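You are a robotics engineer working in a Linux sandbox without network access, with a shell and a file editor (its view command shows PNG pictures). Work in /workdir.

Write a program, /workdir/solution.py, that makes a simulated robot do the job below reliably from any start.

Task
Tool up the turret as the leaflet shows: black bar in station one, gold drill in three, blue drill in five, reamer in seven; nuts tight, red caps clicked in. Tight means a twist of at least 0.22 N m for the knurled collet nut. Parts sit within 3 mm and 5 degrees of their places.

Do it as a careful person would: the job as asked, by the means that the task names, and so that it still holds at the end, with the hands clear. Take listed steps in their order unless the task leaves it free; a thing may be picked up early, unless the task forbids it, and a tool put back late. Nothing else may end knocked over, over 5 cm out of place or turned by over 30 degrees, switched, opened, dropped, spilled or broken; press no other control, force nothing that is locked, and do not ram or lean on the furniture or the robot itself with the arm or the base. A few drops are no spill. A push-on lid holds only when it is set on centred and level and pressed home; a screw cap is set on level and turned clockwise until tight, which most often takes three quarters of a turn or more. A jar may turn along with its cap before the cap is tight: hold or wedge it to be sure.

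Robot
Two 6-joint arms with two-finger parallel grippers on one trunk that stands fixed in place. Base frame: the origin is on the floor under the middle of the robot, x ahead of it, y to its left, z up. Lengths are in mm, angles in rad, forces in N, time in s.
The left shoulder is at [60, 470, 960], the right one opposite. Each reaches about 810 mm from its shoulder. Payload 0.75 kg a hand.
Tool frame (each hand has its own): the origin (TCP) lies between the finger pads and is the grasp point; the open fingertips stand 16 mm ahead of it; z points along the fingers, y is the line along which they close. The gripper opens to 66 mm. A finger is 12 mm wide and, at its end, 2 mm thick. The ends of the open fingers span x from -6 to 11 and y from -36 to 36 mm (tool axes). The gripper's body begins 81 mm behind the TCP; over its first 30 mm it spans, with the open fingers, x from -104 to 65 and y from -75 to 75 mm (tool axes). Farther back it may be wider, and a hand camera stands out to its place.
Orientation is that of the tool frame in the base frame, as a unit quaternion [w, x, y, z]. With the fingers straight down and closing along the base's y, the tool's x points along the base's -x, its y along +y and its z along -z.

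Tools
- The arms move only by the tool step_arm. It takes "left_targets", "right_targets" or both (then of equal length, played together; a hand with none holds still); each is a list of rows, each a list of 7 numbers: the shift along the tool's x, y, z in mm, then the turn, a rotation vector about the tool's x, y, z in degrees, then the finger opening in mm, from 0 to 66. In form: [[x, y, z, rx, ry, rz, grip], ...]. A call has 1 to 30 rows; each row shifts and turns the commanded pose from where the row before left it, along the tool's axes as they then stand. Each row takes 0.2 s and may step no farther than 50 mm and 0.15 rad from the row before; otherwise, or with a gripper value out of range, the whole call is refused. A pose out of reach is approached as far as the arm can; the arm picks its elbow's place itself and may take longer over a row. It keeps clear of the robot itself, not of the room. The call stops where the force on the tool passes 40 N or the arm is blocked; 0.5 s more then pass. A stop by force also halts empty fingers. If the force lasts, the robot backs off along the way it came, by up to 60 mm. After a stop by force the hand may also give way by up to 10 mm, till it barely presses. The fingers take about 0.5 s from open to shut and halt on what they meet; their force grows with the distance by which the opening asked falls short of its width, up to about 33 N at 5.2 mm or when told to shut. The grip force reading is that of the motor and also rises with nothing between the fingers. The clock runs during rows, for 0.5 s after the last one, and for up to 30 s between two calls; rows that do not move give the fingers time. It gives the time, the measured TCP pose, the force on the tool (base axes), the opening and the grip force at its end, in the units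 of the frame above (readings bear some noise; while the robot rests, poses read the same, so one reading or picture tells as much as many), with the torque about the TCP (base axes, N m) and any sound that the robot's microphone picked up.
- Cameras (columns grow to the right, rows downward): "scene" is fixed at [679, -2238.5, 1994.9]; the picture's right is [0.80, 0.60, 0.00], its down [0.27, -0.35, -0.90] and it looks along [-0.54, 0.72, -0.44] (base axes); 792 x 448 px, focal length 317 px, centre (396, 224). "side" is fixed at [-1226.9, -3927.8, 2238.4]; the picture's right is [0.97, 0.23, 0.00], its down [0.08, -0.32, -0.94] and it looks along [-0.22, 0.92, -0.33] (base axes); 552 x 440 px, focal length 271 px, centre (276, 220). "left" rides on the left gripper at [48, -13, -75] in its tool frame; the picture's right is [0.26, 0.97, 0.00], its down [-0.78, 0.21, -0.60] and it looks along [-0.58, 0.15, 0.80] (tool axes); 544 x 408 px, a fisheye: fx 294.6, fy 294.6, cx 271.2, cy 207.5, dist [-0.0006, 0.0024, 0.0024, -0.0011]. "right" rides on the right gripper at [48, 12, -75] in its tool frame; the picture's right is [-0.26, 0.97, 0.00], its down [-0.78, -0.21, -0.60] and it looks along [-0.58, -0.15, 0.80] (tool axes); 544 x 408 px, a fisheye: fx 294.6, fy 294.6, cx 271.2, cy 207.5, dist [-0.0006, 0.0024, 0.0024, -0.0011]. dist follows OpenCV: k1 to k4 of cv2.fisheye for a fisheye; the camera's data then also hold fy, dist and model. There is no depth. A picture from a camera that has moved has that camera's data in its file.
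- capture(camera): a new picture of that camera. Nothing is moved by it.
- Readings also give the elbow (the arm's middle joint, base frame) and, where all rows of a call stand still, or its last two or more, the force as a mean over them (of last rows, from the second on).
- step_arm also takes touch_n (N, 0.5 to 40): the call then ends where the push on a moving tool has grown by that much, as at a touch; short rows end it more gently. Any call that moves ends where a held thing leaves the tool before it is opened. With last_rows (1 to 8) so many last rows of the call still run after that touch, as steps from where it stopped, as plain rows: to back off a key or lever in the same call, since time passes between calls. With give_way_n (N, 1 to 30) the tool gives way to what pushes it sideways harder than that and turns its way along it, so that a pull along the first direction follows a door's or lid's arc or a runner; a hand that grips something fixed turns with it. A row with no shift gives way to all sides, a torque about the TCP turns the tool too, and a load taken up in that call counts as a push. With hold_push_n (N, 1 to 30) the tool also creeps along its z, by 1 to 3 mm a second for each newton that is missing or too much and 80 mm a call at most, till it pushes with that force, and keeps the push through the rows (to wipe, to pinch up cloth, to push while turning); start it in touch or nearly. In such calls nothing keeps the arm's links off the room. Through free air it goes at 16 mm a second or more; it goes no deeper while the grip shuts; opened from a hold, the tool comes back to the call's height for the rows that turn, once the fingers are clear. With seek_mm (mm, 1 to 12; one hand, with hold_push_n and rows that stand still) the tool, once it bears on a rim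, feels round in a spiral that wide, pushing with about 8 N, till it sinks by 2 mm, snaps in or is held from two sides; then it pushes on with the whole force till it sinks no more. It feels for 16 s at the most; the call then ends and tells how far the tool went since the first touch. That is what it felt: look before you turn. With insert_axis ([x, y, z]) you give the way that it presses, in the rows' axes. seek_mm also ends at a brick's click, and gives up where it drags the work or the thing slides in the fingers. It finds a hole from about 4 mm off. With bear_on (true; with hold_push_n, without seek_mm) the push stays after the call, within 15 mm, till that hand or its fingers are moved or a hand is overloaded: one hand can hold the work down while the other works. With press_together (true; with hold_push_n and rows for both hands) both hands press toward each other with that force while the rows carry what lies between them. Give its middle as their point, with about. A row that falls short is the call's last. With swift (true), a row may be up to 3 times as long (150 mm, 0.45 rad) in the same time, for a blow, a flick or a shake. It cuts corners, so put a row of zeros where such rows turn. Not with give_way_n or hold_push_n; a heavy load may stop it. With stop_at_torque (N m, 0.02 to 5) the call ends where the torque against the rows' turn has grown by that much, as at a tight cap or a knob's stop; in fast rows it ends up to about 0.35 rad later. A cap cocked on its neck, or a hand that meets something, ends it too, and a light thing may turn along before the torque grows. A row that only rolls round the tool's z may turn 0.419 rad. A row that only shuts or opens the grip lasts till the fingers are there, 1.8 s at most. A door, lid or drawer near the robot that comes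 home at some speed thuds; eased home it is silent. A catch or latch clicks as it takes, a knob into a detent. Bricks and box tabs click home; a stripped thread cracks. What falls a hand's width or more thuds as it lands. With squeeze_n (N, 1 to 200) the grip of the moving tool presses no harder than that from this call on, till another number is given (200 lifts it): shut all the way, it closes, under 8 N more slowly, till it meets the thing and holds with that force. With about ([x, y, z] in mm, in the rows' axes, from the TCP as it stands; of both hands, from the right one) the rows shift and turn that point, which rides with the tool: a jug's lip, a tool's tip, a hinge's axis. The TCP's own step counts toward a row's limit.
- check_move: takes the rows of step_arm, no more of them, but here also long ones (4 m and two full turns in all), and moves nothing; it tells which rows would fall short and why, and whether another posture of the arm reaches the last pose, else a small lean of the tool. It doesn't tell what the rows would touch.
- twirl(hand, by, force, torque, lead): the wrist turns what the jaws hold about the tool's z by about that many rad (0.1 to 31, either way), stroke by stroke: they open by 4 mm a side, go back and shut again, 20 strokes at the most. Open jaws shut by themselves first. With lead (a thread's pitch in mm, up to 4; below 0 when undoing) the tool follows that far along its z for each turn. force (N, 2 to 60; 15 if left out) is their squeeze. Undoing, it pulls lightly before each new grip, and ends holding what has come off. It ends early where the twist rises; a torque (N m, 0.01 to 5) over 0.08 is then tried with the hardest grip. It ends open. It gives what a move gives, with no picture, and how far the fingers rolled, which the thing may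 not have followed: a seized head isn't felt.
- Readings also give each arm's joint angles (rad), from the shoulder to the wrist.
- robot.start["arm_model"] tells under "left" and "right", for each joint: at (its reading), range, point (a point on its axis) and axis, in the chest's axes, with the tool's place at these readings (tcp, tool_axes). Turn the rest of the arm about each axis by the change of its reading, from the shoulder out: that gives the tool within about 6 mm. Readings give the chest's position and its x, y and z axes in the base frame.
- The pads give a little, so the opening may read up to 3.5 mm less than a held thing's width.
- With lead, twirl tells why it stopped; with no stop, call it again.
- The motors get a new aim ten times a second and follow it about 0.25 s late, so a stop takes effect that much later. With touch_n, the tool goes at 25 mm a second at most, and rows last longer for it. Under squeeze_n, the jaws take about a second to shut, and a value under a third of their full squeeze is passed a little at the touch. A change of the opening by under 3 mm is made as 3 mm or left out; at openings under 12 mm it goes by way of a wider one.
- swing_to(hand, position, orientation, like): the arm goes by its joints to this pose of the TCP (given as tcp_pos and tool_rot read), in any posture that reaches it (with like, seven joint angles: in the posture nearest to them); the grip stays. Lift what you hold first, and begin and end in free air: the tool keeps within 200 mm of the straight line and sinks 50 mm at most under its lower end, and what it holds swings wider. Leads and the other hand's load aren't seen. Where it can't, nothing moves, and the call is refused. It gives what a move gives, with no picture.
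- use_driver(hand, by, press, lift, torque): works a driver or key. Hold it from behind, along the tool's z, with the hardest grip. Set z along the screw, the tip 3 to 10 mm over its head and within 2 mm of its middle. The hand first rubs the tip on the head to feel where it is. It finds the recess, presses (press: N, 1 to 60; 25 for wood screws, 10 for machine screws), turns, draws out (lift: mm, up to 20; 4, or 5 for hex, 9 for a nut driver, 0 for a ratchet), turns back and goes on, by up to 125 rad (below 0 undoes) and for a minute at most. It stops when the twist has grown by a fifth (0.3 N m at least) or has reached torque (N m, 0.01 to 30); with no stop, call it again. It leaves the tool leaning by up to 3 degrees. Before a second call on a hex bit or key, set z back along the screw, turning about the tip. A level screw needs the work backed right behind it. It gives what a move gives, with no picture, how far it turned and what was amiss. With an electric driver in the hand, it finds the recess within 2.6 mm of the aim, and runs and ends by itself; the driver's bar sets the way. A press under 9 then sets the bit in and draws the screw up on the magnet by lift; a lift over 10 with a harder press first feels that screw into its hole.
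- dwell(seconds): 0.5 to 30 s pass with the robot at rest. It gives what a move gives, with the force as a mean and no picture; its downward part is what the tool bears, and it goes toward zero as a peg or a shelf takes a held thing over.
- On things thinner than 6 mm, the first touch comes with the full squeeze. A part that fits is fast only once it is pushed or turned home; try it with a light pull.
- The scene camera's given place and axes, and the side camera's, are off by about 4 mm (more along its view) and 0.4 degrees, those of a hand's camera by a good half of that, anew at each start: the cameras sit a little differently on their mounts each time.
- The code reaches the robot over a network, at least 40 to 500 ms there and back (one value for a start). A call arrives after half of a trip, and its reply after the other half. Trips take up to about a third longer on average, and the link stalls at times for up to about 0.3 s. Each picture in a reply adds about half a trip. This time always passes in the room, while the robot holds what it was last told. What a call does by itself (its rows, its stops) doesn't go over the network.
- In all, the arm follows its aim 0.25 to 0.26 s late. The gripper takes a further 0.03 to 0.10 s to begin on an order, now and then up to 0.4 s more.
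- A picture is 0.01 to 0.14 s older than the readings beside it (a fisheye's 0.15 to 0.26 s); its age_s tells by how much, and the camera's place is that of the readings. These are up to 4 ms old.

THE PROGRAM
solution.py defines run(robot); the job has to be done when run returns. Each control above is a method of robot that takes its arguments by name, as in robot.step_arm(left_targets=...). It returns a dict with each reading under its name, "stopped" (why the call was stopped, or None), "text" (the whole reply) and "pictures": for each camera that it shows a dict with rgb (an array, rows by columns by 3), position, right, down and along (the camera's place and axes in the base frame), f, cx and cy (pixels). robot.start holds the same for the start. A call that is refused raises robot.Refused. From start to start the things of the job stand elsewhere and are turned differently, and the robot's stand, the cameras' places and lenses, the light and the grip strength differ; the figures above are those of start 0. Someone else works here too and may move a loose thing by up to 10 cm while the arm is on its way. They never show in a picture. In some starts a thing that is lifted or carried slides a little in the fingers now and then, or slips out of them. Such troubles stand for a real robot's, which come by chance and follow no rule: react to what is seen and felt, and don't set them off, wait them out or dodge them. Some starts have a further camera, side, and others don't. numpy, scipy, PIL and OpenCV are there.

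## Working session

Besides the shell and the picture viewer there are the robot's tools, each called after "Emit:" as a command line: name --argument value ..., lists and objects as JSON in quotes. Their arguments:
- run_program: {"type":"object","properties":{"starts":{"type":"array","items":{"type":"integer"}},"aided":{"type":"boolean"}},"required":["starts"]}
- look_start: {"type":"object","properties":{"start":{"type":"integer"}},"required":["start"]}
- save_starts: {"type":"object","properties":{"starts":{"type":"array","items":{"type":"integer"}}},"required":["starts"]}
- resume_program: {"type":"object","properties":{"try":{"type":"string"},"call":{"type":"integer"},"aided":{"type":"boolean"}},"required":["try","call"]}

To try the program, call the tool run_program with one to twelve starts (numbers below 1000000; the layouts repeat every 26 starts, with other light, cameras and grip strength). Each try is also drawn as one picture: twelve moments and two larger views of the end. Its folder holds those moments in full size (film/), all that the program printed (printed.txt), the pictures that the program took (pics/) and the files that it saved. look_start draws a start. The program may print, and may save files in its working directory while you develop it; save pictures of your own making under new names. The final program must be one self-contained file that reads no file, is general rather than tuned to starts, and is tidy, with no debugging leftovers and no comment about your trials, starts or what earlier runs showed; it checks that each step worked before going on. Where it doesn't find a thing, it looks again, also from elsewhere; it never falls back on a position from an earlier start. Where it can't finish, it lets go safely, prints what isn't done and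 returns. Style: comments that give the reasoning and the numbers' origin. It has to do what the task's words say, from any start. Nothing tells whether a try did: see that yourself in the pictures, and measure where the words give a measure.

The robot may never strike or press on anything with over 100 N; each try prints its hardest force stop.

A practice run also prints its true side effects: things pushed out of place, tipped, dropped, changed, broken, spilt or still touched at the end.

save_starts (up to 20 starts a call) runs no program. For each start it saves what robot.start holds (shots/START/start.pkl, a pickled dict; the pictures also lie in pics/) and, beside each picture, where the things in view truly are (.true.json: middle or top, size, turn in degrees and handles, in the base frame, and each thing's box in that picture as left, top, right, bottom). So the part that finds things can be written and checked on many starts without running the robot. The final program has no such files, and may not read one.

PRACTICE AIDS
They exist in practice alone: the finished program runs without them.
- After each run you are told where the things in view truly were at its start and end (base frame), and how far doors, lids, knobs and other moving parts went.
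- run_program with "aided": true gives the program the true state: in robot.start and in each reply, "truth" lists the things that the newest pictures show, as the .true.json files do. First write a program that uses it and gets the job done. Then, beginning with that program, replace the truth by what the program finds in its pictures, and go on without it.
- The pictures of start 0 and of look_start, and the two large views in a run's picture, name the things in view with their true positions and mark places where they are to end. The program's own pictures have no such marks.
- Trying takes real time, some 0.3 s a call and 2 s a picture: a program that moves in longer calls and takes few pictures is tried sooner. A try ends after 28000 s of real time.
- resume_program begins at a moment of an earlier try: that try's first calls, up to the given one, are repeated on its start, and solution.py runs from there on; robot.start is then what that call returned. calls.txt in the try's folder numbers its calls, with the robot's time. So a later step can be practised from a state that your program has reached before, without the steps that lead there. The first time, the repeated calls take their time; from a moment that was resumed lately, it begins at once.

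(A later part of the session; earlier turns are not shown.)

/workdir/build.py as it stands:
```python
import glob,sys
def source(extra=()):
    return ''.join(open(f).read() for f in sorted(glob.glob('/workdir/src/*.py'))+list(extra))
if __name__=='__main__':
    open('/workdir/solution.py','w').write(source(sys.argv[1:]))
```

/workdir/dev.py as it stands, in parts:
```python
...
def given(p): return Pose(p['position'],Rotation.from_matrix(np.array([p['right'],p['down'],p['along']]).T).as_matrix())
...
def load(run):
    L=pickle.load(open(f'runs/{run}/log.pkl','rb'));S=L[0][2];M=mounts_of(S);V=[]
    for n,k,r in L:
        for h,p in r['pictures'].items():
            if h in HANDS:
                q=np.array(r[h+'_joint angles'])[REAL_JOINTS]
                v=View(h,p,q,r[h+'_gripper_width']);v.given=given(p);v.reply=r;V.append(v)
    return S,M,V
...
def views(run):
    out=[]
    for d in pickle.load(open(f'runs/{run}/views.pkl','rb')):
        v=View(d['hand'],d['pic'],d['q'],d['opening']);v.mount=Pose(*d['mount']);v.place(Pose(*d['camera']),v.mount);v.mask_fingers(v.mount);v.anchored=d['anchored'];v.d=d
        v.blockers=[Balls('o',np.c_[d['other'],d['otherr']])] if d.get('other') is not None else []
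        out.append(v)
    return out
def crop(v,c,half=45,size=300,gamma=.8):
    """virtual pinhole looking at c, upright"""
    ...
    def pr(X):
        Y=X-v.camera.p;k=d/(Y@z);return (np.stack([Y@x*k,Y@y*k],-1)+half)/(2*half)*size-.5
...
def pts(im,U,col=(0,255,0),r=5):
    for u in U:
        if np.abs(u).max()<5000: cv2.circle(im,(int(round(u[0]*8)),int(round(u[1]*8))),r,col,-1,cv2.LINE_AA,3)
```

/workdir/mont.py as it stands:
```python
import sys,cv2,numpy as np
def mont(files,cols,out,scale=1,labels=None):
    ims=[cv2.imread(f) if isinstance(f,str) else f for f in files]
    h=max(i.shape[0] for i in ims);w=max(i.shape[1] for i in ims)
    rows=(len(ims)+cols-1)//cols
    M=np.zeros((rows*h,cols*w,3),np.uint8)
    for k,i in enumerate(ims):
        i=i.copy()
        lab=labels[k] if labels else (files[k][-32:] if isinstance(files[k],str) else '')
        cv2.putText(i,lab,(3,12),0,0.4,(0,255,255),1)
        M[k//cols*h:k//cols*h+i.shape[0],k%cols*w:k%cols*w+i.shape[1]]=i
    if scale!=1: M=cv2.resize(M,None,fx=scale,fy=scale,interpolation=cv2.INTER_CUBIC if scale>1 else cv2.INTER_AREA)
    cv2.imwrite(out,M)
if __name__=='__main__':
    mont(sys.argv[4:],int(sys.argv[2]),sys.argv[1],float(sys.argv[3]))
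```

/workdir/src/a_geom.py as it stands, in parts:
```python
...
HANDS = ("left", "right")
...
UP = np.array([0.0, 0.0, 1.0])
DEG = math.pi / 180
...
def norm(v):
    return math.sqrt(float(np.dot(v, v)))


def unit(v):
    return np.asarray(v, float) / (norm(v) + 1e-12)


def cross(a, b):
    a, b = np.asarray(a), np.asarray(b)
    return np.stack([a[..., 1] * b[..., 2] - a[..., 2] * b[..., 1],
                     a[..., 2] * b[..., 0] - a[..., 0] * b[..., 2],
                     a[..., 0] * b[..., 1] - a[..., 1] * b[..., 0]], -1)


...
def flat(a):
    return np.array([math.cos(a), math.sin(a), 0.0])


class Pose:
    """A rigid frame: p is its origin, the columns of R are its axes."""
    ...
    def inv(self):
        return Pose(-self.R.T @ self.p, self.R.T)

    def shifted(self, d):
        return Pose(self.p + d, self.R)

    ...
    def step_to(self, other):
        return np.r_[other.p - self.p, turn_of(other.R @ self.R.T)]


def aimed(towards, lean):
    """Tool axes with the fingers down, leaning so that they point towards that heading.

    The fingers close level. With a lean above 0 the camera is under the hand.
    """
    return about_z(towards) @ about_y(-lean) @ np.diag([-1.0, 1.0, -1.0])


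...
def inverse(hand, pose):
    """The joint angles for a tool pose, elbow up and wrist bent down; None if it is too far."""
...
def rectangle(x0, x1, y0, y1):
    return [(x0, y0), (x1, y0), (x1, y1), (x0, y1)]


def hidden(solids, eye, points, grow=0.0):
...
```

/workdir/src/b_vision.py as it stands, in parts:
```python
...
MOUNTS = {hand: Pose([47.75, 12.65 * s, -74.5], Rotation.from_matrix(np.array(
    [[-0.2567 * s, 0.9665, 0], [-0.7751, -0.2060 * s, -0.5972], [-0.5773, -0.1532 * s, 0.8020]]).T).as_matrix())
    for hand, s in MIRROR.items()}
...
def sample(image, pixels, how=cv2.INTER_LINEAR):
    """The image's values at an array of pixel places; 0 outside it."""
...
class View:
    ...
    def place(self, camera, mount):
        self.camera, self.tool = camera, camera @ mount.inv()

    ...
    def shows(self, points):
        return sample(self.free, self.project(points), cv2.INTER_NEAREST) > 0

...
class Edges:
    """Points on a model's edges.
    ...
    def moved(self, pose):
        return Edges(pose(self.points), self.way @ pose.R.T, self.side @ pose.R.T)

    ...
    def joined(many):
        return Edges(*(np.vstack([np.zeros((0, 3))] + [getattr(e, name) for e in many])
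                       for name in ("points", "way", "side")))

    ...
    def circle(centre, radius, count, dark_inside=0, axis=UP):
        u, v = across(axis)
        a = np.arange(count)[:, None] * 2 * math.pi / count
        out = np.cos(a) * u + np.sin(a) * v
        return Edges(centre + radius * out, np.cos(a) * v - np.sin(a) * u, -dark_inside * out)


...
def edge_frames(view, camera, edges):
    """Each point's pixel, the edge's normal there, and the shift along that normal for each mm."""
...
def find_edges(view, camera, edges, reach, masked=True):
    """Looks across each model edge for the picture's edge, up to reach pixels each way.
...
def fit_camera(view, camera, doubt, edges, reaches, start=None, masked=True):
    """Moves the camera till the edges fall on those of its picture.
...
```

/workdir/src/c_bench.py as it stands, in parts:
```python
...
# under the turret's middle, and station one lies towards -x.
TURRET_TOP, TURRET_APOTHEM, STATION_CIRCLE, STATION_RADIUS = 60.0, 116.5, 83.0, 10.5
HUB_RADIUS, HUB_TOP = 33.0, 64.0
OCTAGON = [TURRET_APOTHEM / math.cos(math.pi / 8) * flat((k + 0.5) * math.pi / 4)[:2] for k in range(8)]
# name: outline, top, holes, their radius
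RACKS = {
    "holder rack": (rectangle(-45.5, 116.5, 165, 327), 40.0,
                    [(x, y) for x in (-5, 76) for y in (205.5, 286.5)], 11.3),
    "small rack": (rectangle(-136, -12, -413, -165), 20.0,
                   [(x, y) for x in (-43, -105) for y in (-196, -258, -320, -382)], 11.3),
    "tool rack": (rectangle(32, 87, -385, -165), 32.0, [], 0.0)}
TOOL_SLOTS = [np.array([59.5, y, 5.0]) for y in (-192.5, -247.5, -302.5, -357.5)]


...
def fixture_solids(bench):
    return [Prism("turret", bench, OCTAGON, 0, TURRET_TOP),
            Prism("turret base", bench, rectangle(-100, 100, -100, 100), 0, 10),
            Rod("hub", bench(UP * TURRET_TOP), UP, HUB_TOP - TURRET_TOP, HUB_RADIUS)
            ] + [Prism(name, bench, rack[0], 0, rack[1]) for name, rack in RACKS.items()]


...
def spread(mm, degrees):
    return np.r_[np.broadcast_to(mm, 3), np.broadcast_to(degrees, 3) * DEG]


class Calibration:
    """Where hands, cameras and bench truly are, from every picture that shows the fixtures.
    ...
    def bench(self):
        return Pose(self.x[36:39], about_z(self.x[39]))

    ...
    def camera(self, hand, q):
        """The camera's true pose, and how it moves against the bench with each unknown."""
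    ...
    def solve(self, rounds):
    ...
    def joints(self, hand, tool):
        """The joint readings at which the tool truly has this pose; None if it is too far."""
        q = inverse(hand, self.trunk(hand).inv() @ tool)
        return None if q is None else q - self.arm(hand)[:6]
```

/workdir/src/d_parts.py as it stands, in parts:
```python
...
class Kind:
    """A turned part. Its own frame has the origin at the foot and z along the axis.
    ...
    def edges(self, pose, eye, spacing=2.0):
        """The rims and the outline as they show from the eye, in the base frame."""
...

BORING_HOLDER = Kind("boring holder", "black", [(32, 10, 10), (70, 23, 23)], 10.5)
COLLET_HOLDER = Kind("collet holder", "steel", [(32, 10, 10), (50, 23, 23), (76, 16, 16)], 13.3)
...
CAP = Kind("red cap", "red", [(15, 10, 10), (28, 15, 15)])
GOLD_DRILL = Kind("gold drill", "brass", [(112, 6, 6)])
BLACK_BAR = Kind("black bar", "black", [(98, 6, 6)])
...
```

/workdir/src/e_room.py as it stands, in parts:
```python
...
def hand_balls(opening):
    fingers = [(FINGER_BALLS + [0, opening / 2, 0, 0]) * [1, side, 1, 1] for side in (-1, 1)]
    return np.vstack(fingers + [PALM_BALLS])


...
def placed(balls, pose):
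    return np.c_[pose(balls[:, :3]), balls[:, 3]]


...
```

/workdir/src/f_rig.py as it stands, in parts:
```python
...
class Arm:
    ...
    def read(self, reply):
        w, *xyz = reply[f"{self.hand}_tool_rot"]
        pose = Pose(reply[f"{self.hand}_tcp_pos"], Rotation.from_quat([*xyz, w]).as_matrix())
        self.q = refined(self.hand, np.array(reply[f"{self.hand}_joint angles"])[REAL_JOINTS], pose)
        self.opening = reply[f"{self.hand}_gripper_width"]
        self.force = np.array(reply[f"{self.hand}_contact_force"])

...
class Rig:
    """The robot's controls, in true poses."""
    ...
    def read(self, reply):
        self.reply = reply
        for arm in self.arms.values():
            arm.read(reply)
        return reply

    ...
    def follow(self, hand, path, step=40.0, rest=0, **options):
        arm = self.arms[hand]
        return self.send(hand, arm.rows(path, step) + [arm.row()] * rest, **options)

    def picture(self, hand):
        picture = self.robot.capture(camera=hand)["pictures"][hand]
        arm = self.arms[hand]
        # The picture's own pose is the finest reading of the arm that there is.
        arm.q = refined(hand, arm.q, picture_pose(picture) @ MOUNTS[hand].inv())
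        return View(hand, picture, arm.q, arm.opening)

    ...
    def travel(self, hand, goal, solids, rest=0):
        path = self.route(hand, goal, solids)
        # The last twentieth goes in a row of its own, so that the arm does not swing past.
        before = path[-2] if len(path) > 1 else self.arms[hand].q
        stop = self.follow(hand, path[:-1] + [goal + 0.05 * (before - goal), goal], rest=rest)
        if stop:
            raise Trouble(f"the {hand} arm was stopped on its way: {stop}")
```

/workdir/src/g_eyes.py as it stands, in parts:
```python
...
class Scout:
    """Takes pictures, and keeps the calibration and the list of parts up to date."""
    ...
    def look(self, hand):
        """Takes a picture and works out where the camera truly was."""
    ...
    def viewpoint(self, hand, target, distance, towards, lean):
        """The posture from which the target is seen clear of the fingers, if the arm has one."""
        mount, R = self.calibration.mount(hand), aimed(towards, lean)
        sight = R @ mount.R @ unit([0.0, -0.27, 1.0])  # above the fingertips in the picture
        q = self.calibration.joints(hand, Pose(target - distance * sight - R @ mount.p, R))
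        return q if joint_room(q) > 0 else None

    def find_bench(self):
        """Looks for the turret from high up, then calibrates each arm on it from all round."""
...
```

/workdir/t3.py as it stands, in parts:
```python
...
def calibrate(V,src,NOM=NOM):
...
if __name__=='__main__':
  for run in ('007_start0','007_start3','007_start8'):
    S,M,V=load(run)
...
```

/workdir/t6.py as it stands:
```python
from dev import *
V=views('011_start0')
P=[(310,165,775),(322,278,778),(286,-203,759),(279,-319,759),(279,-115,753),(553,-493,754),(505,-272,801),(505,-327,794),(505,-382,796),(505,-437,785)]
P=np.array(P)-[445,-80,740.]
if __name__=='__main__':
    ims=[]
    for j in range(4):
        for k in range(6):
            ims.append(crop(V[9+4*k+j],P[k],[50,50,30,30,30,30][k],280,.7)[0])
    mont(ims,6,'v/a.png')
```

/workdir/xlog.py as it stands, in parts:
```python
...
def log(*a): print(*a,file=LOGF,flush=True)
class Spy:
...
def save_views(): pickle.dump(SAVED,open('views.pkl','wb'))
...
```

View /workdir/v/a.png

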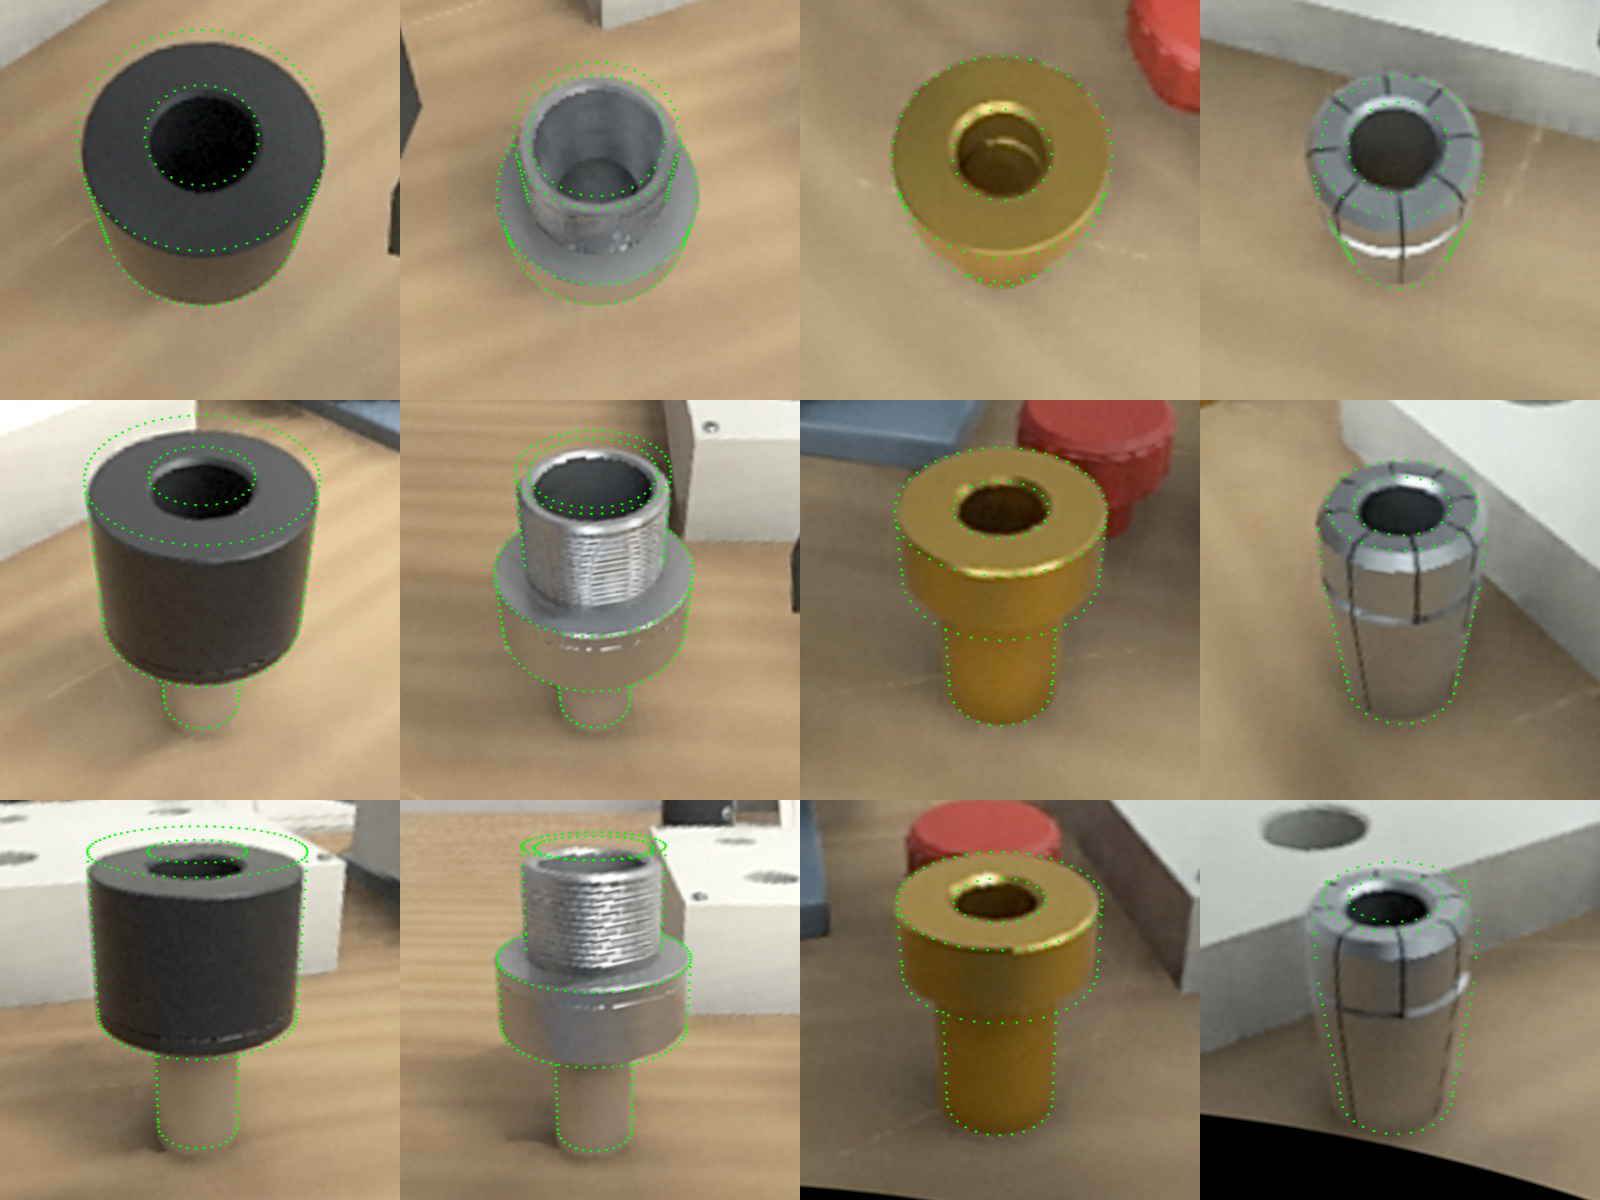

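```bash
cd /workdir && cat > t8.py <<'E'
from t6 import *
from scipy.optimize import minimize
def score(k,pose,vs):
    tot=0;n=0
    for v in vs:
        E=k.edges(pose,v.camera.p,1.0);px,nm,g=edge_frames(v,v.camera,E)
        a=sample(v.image,px+nm*.7)-sample(v.image,px-nm*.7);s=np.sqrt(np.sqrt((a**2).mean(1)))*v.shows(E.points)
        tot+=s.sum();n+=len(s)
    return tot/n
MK=[(lambda a:Kind('b','',[(a[0],a[1],a[1]),(a[2],a[3],a[3])],a[4]),[32,10,67,23,10]),
 (lambda a:Kind('c','',[(a[0],a[1],a[1]),(a[2],a[3],a[3]),(a[4],a[5],a[5])],a[6]),[33,10,51,23,73,16,13]),
 (lambda a:Kind('s','',[(a[0],a[1],a[1]),(a[2],a[3],a[3])],a[4]),[27,9,38,15,6.8]),
 (lambda a:Kind('s','',[(a[0],a[1],a[2]),(a[3]-1.8,a[2],a[2]),(a[3],a[2],a[4])],a[5]),[26,9.3,12,36.5,10.5,6.5]),
 (lambda a:Kind('n','',[(a[0],a[1],a[1])],a[2]),[26,21,9]),
 (lambda a:Kind('n','',[(a[0],a[1],a[1]),(a[2],a[3],a[3])]),[15,10,28,15])]
ims=[[],[],[]]
for i,(mk,a0) in enumerate(MK):
    vs=V[9+4*i:13+4*i];vs=vs[:3] if i==5 else vs
    x=np.r_[P[i][:2],a0]
    f=lambda x:score(mk(x[2:]),Pose([x[0],x[1],0]),vs)
    best=f(x)
    for st in (2,1,1,.5,.5,.25,.25,.1):
        for j in range(len(x)):
            c=[]
            for d in (-2,-1,1,2):
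                y=x.copy();y[j]+=d*st*(1 if j<2 or st<1 else .5);c.append((f(y),tuple(y)))
            s,y=max(c)
            if s>best: best=s;x=np.array(y)
    print(i,x[:2]-P[i][:2],x[2:],best)
    for j in range(3):
        v=V[9+4*i+j];k=mk(x[2:]);im,pr=crop(v,P[i],[46,48,28,28,28,24][i],290,.7);pts(im,pr(k.edges(Pose([*x[:2],0]),v.camera.p).points));ims[j].append(im)
mont(sum(ims,[]),6,'v/a.png')
E
python3 t8.py
```

```text
0 [-1.75  1.1 ] [34.15 10.   67.35 22.9  10.  ] 5.522029
1 [-2.    1.35] [33.65  9.75 50.65 23.   72.35 16.   12.9 ] 3.7079284
2 [0.65 0.1 ] [26.7  10.   36.75 14.9   6.2 ] 3.9718125
3 [0.35 1.  ] [26.8   4.3  12.1  36.35 10.85  6.15] 3.9065113
4 [ 0.5 -0.5] [24.   21.    8.75] 4.1189294
5 [ 0.   -0.25] [13.35  9.5  25.65 15.  ] 3.253104
```

View /workdir/v/a.png

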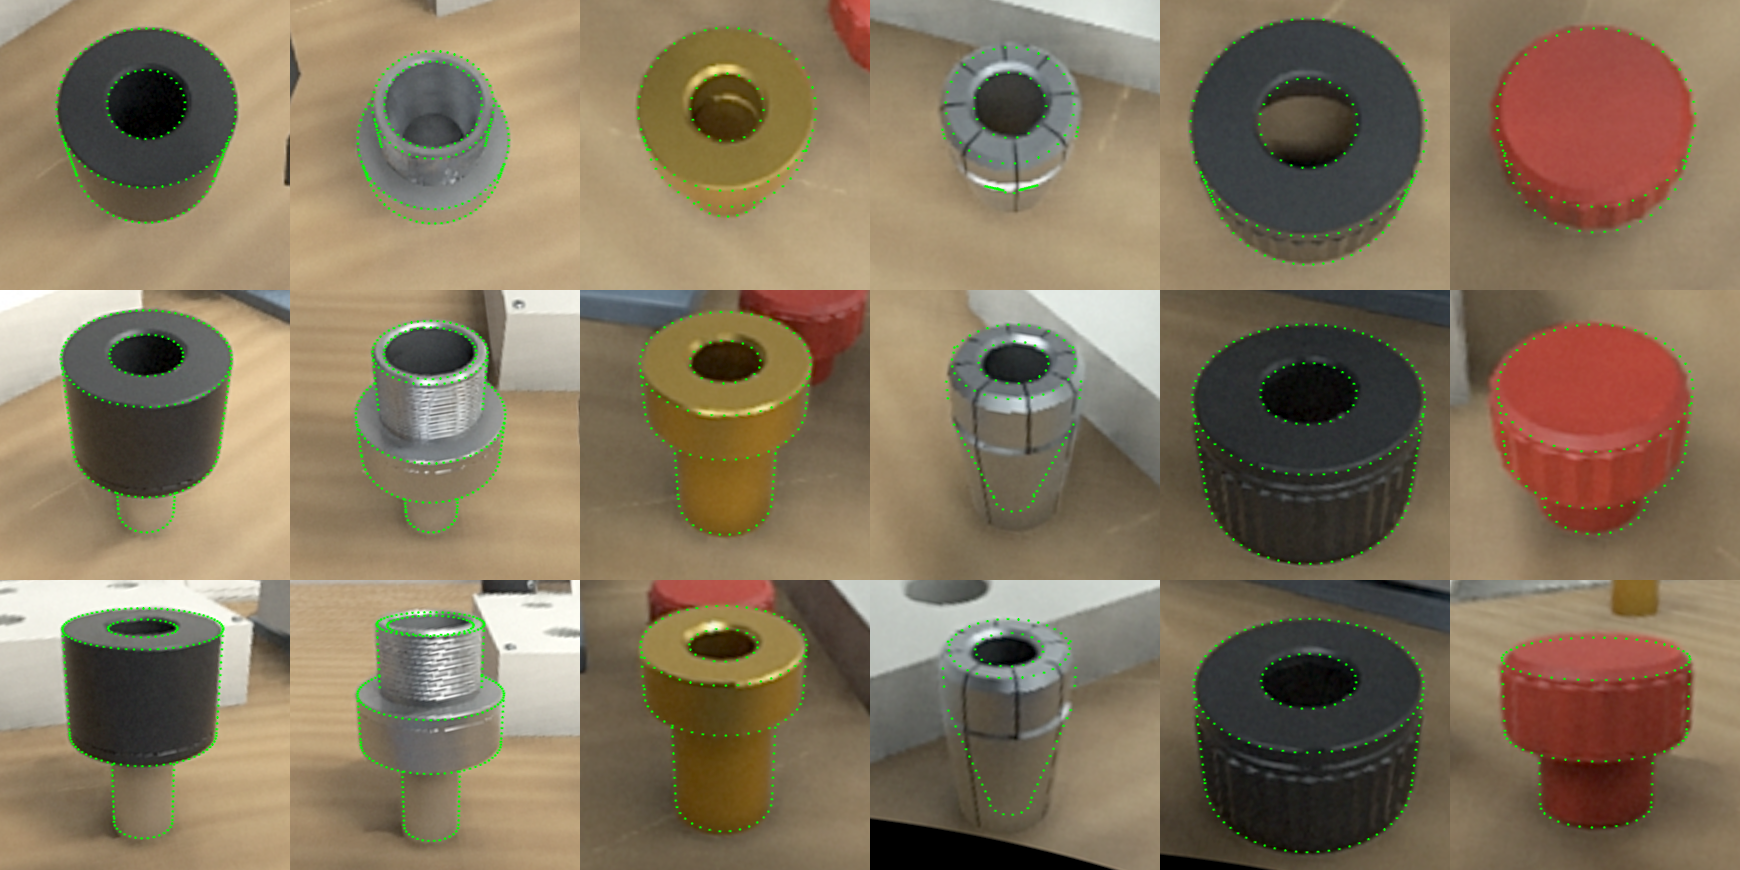

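```bash
cd /workdir && cat > ba.py <<'E'
from t3 import *
import t3,dev
names='apo circ rad hubr hubt  hx0 hx1 hy0 hy1 ht hcx hcy hp hr  sx0 sx1 sy0 sy1 st scx scy sp sr  tx0 tx1 ty0 ty1 tt'.split()
c=np.array([116.5,83,10.5,33,64, -45.5,116.5,165,327,40,35.5,246,81,11.3, -136,-12,-413,-165,20,-74,-289,62,11.3, 32,87,-385,-165,32.])
def model(c):
    d=dict(zip(names,c));P=[]
    oc=[d['apo']/math.cos(math.pi/8)*flat((k+.5)*math.pi/4)[:2] for k in range(8)]
    def ol(cs,z,b,n):
        L=[]
        for a,e in zip(cs,np.roll(cs,-1,0)):
            a=np.r_[a,z];e=np.r_[e,z];w=unit(e-a);t=np.linspace(.04,.96,n)[:,None]
            L.append(Edges(a+t*(e-a),np.tile(w,(n,1)),np.tile(b*cross(w,UP),(n,1))))
        return L
    E=ol(oc,60,0,16)+[Edges.circle(UP*d['hubt'],d['hubr'],36,1)]+[Edges.circle(60*UP-d['circ']*flat(n*math.pi/4),d['rad'],18,1) for n in range(8)]
    for k,nx,ny in (('h',2,2),('s',2,4),('t',0,0)):
        E+=ol(rectangle(*[d[k+a] for a in('x0','x1','y0','y1')]),d[k+'t'],1,24)
        for i in range(nx):
            for j in range(ny): E.append(Edges.circle(np.array([d[k+'cx']+(i-(nx-1)/2)*d[k+'p'],d[k+'cy']+(j-(ny-1)/2)*d[k+'p'],d[k+'t']]),d[k+'r'],12,1))
    return Edges.joined(E)
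runs=[]
for run in ('007_start0','007_start3','007_start8'):
    S,M,V=load(run);cal,o=calibrate(V,lambda v:inverse(v.hand,v.given@MOUNTS[v.hand].inv()),MOUNTS)
    V=[v for v in V[2:]]
    for v in V: v.q=inverse(v.hand,v.given@MOUNTS[v.hand].inv())
    runs.append((cal,V))
V=views('011_start0');B=runs[0][0].bench
for v in V: v.place(B@v.camera,v.mount)
runs[0][1].extend(v for v in V if v.anchored)
nc=len(c)
for it in range(5):
    E0=model(c);D=np.stack([model(c+e*.01).points-E0.points for e in np.eye(nc)],-1)/.01
    N=nc+40*len(runs);A=np.zeros((N,N));b=np.zeros(N);A[:nc,:nc]=np.eye(nc)*.01;keep=[];ags=[]
    for r,(cal,V) in enumerate(runs):
        s=slice(nc+40*r,nc+40*r+40);A[s,s]+=cal.prior;b[s]+=cal.prior@(cal.guess-cal.x);B=cal.bench
        for hand,mount,inf in cal.mount_sightings:
            at=slice(s.start+18*HANDS.index(hand)+6,s.start+18*HANDS.index(hand)+12);A[at,at]+=inf;b[at]+=inf@cal.mount(hand).step_to(mount)
        for v in V:
            E=E0.moved(B);eye=v.camera.p
            ok=v.shows(E.points)&~hidden(fixture_solids(B),eye,E.points+1.5*UP)&~((np.abs(E0.points[:,2]-c[4])<.01)&(((eye-E.points)*E.side).sum(1)<0))
            E=E[ok];cam,J=cal.camera(v.hand,v.q)
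            v.camera,_,ag,_=fit_camera(v,cam,cal.PICTURE_DOUBT*4,E,(3,2),v.camera);ags.append(ag)
            o,w,g,seen=find_edges(v,v.camera,E,2);w=w/(1+(o/.8)**2)**2
            Rc=-np.hstack([g,cross(E.points-v.camera.p,g)]);Rk=np.einsum('nk,nkc->nc',g@B.R,D[ok])
            # unknowns: consts, calib, view
            M=np.zeros((len(o)+6,nc+46));y=np.zeros(len(o)+6);sw=np.sqrt(w)
            M[:len(o),:nc]=Rk*sw[:,None];M[:len(o),-6:]=Rc*sw[:,None];y[:len(o)]=o*sw
            L=np.diag(1/spread(.3,.07));M[len(o):,-6:]=L;M[len(o):,nc:nc+40]=-L@J;y[len(o):]=L@v.camera.step_to(cam)
            H=M.T@M;g_=M.T@y;K=H[:-6,-6:]@np.linalg.inv(H[-6:,-6:]);Hs=H[:-6,:-6]-K@H[-6:,:-6];gs=g_[:-6]-K@g_[-6:]
            ix=np.r_[np.arange(nc),np.arange(s.start,s.stop)];A[np.ix_(ix,ix)]+=Hs;b[ix]+=gs
    x=np.linalg.solve(A,b);c=c+x[:nc]
    for r,(cal,V) in enumerate(runs):
        B0=cal.bench;cal.x=cal.x+x[nc+40*r:nc+40*r+40]
        for v in V: v.camera=cal.bench@B0.inv()@v.camera
    print(it,np.mean(ags),[cal.x[36:] for cal,_ in runs])
sd=np.sqrt(np.diag(np.linalg.inv(A)))
print(' '.join('%s=%.2f(%.2f)'%(n,a,s) for n,a,s in zip(names,c,sd)))
cal,V=runs[0];pickle.dump([((cal.bench.inv()@v.camera).p,(cal.bench.inv()@v.camera).R,v.d['call']) for v in V if hasattr(v,'d')],open('ba.pkl','wb'))
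E
python3 ba.py
```

```text
0 0.7828717817176648 [array([444.76, -82.19, 741.95,  -0.  ]), array([546.32,  16.48, 741.41,  -0.  ]), array([441.97, 123.51, 741.43,   0.01])]
1 0.8786476723653686 [array([444.62, -82.22, 741.79,  -0.  ]), array([545.3 ,  16.27, 741.48,  -0.  ]), array([441.69, 123.41, 741.67,   0.01])]
2 0.8907739785789742 [array([444.54, -82.22, 741.73,  -0.  ]), array([545.17,  16.28, 741.39,  -0.  ]), array([441.63, 123.38, 741.79,   0.01])]
3 0.8914289534988828 [array([444.52, -82.21, 741.7 ,  -0.  ]), array([545.15,  16.29, 741.38,  -0.  ]), array([441.63, 123.39, 741.79,   0.01])]
4 0.8914456734336942 [array([444.51, -82.2 , 741.69,  -0.  ]), array([545.14,  16.3 , 741.37,  -0.  ]), array([441.63, 123.39, 741.79,   0.01])]
apo=116.12(0.04) circ=82.95(0.03) rad=10.24(0.01) hubr=32.60(0.04) hubt=63.30(0.06) hx0=-45.26(0.06) hx1=115.33(0.08) hy0=164.77(0.06) hy1=325.42(0.13) ht=41.63(0.05) hcx=34.79(0.06) hcy=244.73(0.09) hp=79.88(0.06) hr=10.81(0.03) sx0=-137.07(0.08) sx1=-12.67(0.06) sy0=-414.43(0.21) sy1=-165.55(0.06) st=19.97(0.05) scx=-75.28(0.06) scy=-289.42(0.10) sp=61.81(0.04) sr=10.65(0.02) tx0=32.27(0.06) tx1=87.76(0.07) ty0=-385.21(0.15) ty1=-164.50(0.06) tt=31.01(0.05)
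```

```bash
cd /workdir && python3 - <<'E'
f='/workdir/src/c_bench.py';s=open(f).read()
s=s.replace("= 60.0, 116.5, 83.0, 10.5","= 62.0, 116.1, 83.0, 10.25").replace("= 33.0, 64.0","= 32.6, 65.3")
a=s.index('RACKS = {');b=s.index('TABLE = ')
s=s[:a]+'''RACKS = {
    "holder rack": (rectangle(-45.3, 115.3, 164.8, 325.4), 43.6,
                    [(x, y) for x in (-5.1, 74.8) for y in (204.8, 284.7)], 10.8),
    "small rack": (rectangle(-137.1, -12.7, -414.4, -165.5), 22.0,
                   [(x, y) for x in (-44.4, -106.2) for y in (-196.7, -258.5, -320.3, -382.1)], 10.65),
    "tool rack": (rectangle(32.3, 87.8, -385.2, -164.5), 33.0, [], 0.0)}
TOOL_SLOTS = [np.array([60.0, y, 5.0]) for y in (-192.5, -247.5, -302.5, -357.5)]
'''+s[b:].lstrip('\n')
open(f,'w').write(s)
E
cat > ex5.py <<'E'
def run(robot):
    robot=Spy(robot);rig=Rig(robot);sc=Scout(rig);cal=rig.calibration
    try:
        sc.find_bench()
        P=Pose([430,130,1040],aimed(-.7,0))
        sc.travel('left',cal.joints('left',P))
        for lean in (72,55):
          sc.travel('right',sc.viewpoint('right',P([0,0,-100]),320,1.0,lean*DEG))
          for a in range(-4,4):
            q=cal.joints('left',P);q[5]=(a+.5)*math.pi/4
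            rig.follow('left',[q],rest=4);rig.picture('left');v=sc.look('right');log('portrait',v.index)
    finally:
        save_views()
E
python3 build.py xlog.py ex5.py
cat > t6.py <<'E'
from dev import *
V=views('011_start0')
B={c:Pose(p+2*UP,R) for p,R,c in pickle.load(open('ba.pkl','rb'))}
for v in V: v.place(B.get(v.d['call'],v.camera.shifted(2*UP)),v.mount)
P=[(310,165,775),(322,278,778),(286,-203,759),(279,-319,759),(279,-115,753),(553,-493,754),(505,-272,801),(505,-327,794),(505,-382,796),(505,-437,785)]
P=np.array(P)-[445,-80,740.]
if __name__=='__main__':
    ims=[]
    for j in range(1,3):
        for k in range(6,10):
            v=V[9+4*k+j];im,pr=crop(v,P[k]+10*UP,62,420,.7)
            K=[GOLD_DRILL,BLACK_BAR,REAMER,BLUE_DRILL][k-6]
            pts(im,pr(K.edges(Pose(TOOL_SLOTS[k-6]),v.camera.p,5).points));ims.append(im)
    mont(ims,4,'v/b.png')
E
sed -i 's/(a\[0\],a\[1\],a\[2\]),(a\[3\]-1.8/(a[0],9.3+(a[1]-9.3)*.2,a[2]),(a[3]-1.8/; s/\[32,10,67,23,10\]/[36,10,70,23,10]/; s/\[33,10,51,23,73,16,13\]/[36,10,53,23,75,16,13]/; s/\[27,9,38,15,6.8\]/[28,10,39,15,6.3]/; s/\[26,9.3,12,36.5,10.5,6.5\]/[28,9.3,12,38,10.5,6.3]/' t8.py; python3 t8.py; python3 t6.py
```

```text
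0 [0.   0.35] [36.75  9.75 70.   22.75  9.9 ] 5.6688433
1 [-0.1  0. ] [36.75  9.75 53.75 23.   75.35 15.9  12.9 ] 3.7568138
2 [0. 0.] [28.9   9.5  39.   15.    6.15] 4.087494
3 [0. 1.] [28.35  7.55 10.75 38.15 10.75  6.15] 3.6841512
4 [ 0.5  -0.25] [25.65 21.    8.85] 4.0798974
5 [-0.15 -0.15] [14.4   9.   26.9  15.15] 3.256087
```

Emit:
run_program --starts '[0]'

```text
start 0: the program crashed; ended at 59 s after 23 calls; force stops 0; side effects: none; picture: runs/012_start0/film.png
truly, at the start (base frame, mm): boring holder middle [600.0, 212.0, 775.0], turned -49.0 degrees; reducing sleeve middle [688.0, -347.0, 759.0], turned 176.0 degrees; boring holder middle [310.0, 165.0, 775.0], turned 46.0 degrees; reducing sleeve middle [286.0, -203.0, 759.0], turned -85.0 degrees; collet holder middle [322.0, 278.0, 778.0], turned 54.0 degrees; spring collet middle [284.0, -406.0, 759.0], turned -131.0 degrees; collet holder middle [572.0, 109.0, 785.0], turned 149.0 degrees; spring collet middle [279.0, -319.0, 759.0], turned -157.0 degrees; twist drill middle [505.0, -272.0, 801.0], turned -90.0 degrees; boring bar middle [505.0, -327.0, 794.0], turned -90.0 degrees; reamer middle [505.0, -382.0, 796.0], turned -90.0 degrees; short spot drill middle [505.0, -437.0, 785.0], turned -90.0 degrees; knurled collet nut middle [279.0, -115.0, 753.0], turned 59.0 degrees; knurled collet nut middle [276.0, -12.0, 753.0], turned 45.0 degrees; blanking cap middle [590.0, -180.0, 754.0], turned -126.0 degrees; blanking cap middle [572.0, -239.0, 754.0], turned 8.0 degrees
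truly, at the end (base frame, mm): boring holder middle [600.0, 212.0, 775.0], turned -49.0 degrees; reducing sleeve middle [688.0, -347.0, 759.0], turned 176.0 degrees; boring holder middle [310.0, 165.0, 775.0], turned 46.0 degrees; reducing sleeve middle [286.0, -203.0, 759.0], turned -85.0 degrees; collet holder middle [322.0, 278.0, 778.0], turned 54.0 degrees; spring collet middle [284.0, -406.0, 759.0], turned -131.0 degrees; collet holder middle [572.0, 109.0, 785.0], turned 149.0 degrees; spring collet middle [279.0, -319.0, 759.0], turned -157.0 degrees; twist drill middle [505.0, -272.0, 801.0], turned -90.0 degrees; boring bar middle [505.0, -327.0, 794.0], turned -90.0 degrees; reamer middle [505.0, -382.0, 796.0], turned -90.0 degrees; short spot drill middle [505.0, -437.0, 785.0], turned -90.0 degrees; knurled collet nut middle [279.0, -115.0, 753.0], turned 59.0 degrees; knurled collet nut middle [276.0, -12.0, 753.0], turned 45.0 degrees; blanking cap middle [590.0, -180.0, 754.0], turned -126.0 degrees; blanking cap middle [553.0, -493.0, 754.0], turned -125.0 degrees
Traceback (most recent call last):
  File "solution.py", line 1182, in run
    sc.travel('right',sc.viewpoint('right',P([0,0,-100]),320,1.0,lean*DEG))
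    ~~~~~~~~~^^^^^^^^^^^^^^^^^^^^^^^^^^^^^^^^^^^^^^^^^^^^^^^^^^^^^^^^^^^^^^
  File "solution.py", line 1049, in travel
    self.rig.travel(hand, goal, self.solids(without), rest)
    ~~~~~~~~~~~~~~~^^^^^^^^^^^^^^^^^^^^^^^^^^^^^^^^^^^^^^^^
  File "solution.py", line 1016, in travel
    path = self.route(hand, goal, solids)
  File "solution.py", line 997, in route
    postures = between(path)
  File "solution.py", line 866, in between
    for share in np.linspace(0, 1, math.ceil(np.abs(b - a).max() / step) + 1)[1:]]
                                                    ~~^~~
TypeError: unsupported operand type(s) for -: 'NoneType' and 'float'
```

View /workdir/v/b.png

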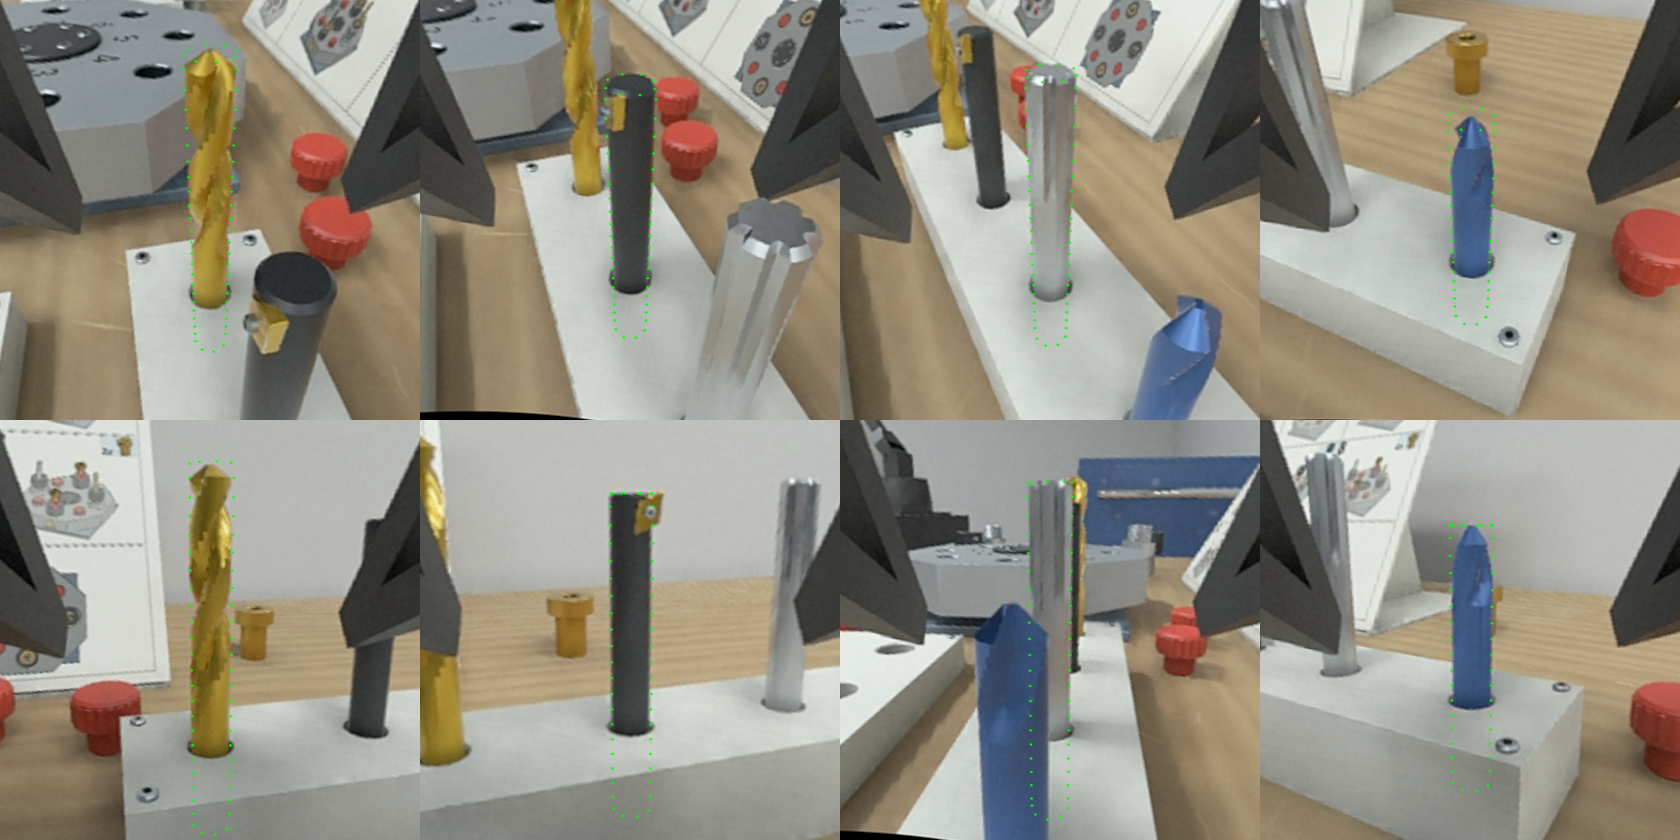

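```bash
cd /workdir && python3 - <<'E'
f='/workdir/src/d_parts.py';s=open(f).read()
a=s.index('BORING_HOLDER =');b=s.index('GOLD_DRILL =')
s=s[:a]+'''BORING_HOLDER = Kind("boring holder", "black", [(36.5, 9.75, 9.75), (70, 22.8, 22.8)], 9.9)
COLLET_HOLDER = Kind("collet holder", "steel", [(36.5, 9.75, 9.75), (53.8, 23, 23), (75.5, 15.9, 15.9)], 12.9)
SLEEVE = Kind("reducing sleeve", "brass", [(29, 9.5, 9.5), (39, 15, 15)], 6.2)
COLLET = Kind("spring collet", "steel", [(28, 9.3, 12), (36.3, 12, 12), (38, 12, 10.7)], 6.2)
NUT = Kind("collet nut", "black", [(25.8, 21, 21)], 8.9)
CAP = Kind("red cap", "red", [(15, 9.4, 9.4), (27.3, 15.1, 15.1)])
'''+s[b:]
open(f,'w').write(s)
E
cat > ex5.py <<'E'
def run(robot):
    robot=Spy(robot);rig=Rig(robot);sc=Scout(rig);cal=rig.calibration
    try:
        sc.find_bench()
        P=Pose([430,130,1040],aimed(-.7,0))
        sc.travel('left',cal.joints('left',P))
        for lean in (72,55):
          qs=[sc.viewpoint('right',P([0,0,-100]),d,t,lean*DEG) for d in (300,330,270) for t in (1.0,1.2,1.4,1.6,.8)]
          qs=[q for q in qs if q is not None];log(len(qs))
          if not qs: continue
          sc.travel('right',qs[0])
          for a in range(-4,4):
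            q=cal.joints('left',P);q[5]=(a+.5)*math.pi/4
            rig.follow('left',[q],rest=4);rig.picture('left');v=sc.look('right');log('portrait',v.index)
    finally:
        save_views()
E
python3 - <<'E'
from dev import *
class R: pass
cal=Calibration(MOUNTS);rig=R();rig.calibration=cal;sc=Scout(rig)
P=Pose([430,130,1040],aimed(-.7,0))
for lean in (72,55): print([(d,t) for d in (300,330,270) for t in (1.0,1.2,1.4,1.6,.8) if sc.viewpoint('right',P([0,0,-100]),d,t,lean*DEG) is not None])
E
python3 build.py xlog.py ex5.py
```

```text
[(300, 1.2), (300, 1.4), (300, 1.6), (300, 0.8), (330, 1.2), (330, 1.4), (330, 1.6), (330, 0.8), (270, 1.2), (270, 1.4), (270, 1.6), (270, 0.8)]
[(300, 1.0), (300, 1.2), (300, 1.4), (300, 1.6), (300, 0.8), (330, 1.0), (330, 1.2), (330, 1.4), (330, 1.6), (330, 0.8), (270, 1.0), (270, 1.2), (270, 1.4), (270, 1.6), (270, 0.8)]
```

Emit:
run_program --starts '[0]'

```text
start 0: the program ran to its end; ended at 152 s after 74 calls; force stops 0; side effects: none; picture: runs/013_start0/film.png
truly, at the start (base frame, mm): boring holder middle [600.0, 212.0, 775.0], turned -49.0 degrees; reducing sleeve middle [688.0, -347.0, 759.0], turned 176.0 degrees; boring holder middle [310.0, 165.0, 775.0], turned 46.0 degrees; reducing sleeve middle [286.0, -203.0, 759.0], turned -85.0 degrees; collet holder middle [322.0, 278.0, 778.0], turned 54.0 degrees; spring collet middle [284.0, -406.0, 759.0], turned -131.0 degrees; collet holder middle [572.0, 109.0, 785.0], turned 149.0 degrees; spring collet middle [279.0, -319.0, 759.0], turned -157.0 degrees; twist drill middle [505.0, -272.0, 801.0], turned -90.0 degrees; boring bar middle [505.0, -327.0, 794.0], turned -90.0 degrees; reamer middle [505.0, -382.0, 796.0], turned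 -90.0 degrees; short spot drill middle [505.0, -437.0, 785.0], turned -90.0 degrees; knurled collet nut middle [279.0, -115.0, 753.0], turned 59.0 degrees; knurled collet nut middle [276.0, -12.0, 753.0], turned 45.0 degrees; blanking cap middle [590.0, -180.0, 754.0], turned -126.0 degrees; blanking cap middle [572.0, -239.0, 754.0], turned 8.0 degrees
truly, at the end (base frame, mm): boring holder middle [600.0, 212.0, 775.0], turned -49.0 degrees; reducing sleeve middle [688.0, -347.0, 759.0], turned 176.0 degrees; boring holder middle [310.0, 165.0, 775.0], turned 46.0 degrees; reducing sleeve middle [286.0, -203.0, 759.0], turned -85.0 degrees; collet holder middle [322.0, 278.0, 778.0], turned 54.0 degrees; collet holder middle [572.0, 109.0, 785.0], turned 149.0 degrees; spring collet middle [279.0, -319.0, 759.0], turned -157.0 degrees; knurled collet nut middle [279.0, -115.0, 753.0], turned 59.0 degrees; knurled collet nut middle [276.0, -12.0, 753.0], turned 45.0 degrees; blanking cap middle [336.0, -212.0, 754.0], turned -11.0 degrees; leaflet middle [736.0, -67.0, 873.0], turned -91.0 degrees
```

```bash
cd /workdir && cat runs/013_start0/log.txt | tr '\n' ';'; cat > t9.py <<'E'
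from dev import *
V=views('013_start0')
V=[v for v in V if v.hand=='right'][-16:]
ims=[]
for v in V[:8]+V[-8:][::2]:
    T=Pose(*v.d['tools']['left'])
    im,pr=crop(v,T([0,0,-95]),135,420,.5)
    B=placed(hand_balls(66),T);d=norm(T([0,0,-95])-v.camera.p)
    m=np.zeros(im.shape[:2],np.uint8)
    for u,b in zip(pr(B[:,:3]),B): cv2.circle(m,tuple(np.round(u).astype(int).tolist()),int(round(b[3]*d/norm(b[:3]-v.camera.p)*420/270)),255,-1)
    im[cv2.Canny(m,50,100)>0]=(0,255,0)
    ims.append(im)
mont(ims,4,'v/a.png')
E
python3 t9.py
```

```text
12;portrait 9;portrait 10;portrait 11;portrait 12;portrait 13;portrait 14;portrait 15;portrait 16;15;portrait 17;portrait 18;portrait 19;portrait 20;portrait 21;portrait 22;portrait 23;portrait 24;
```

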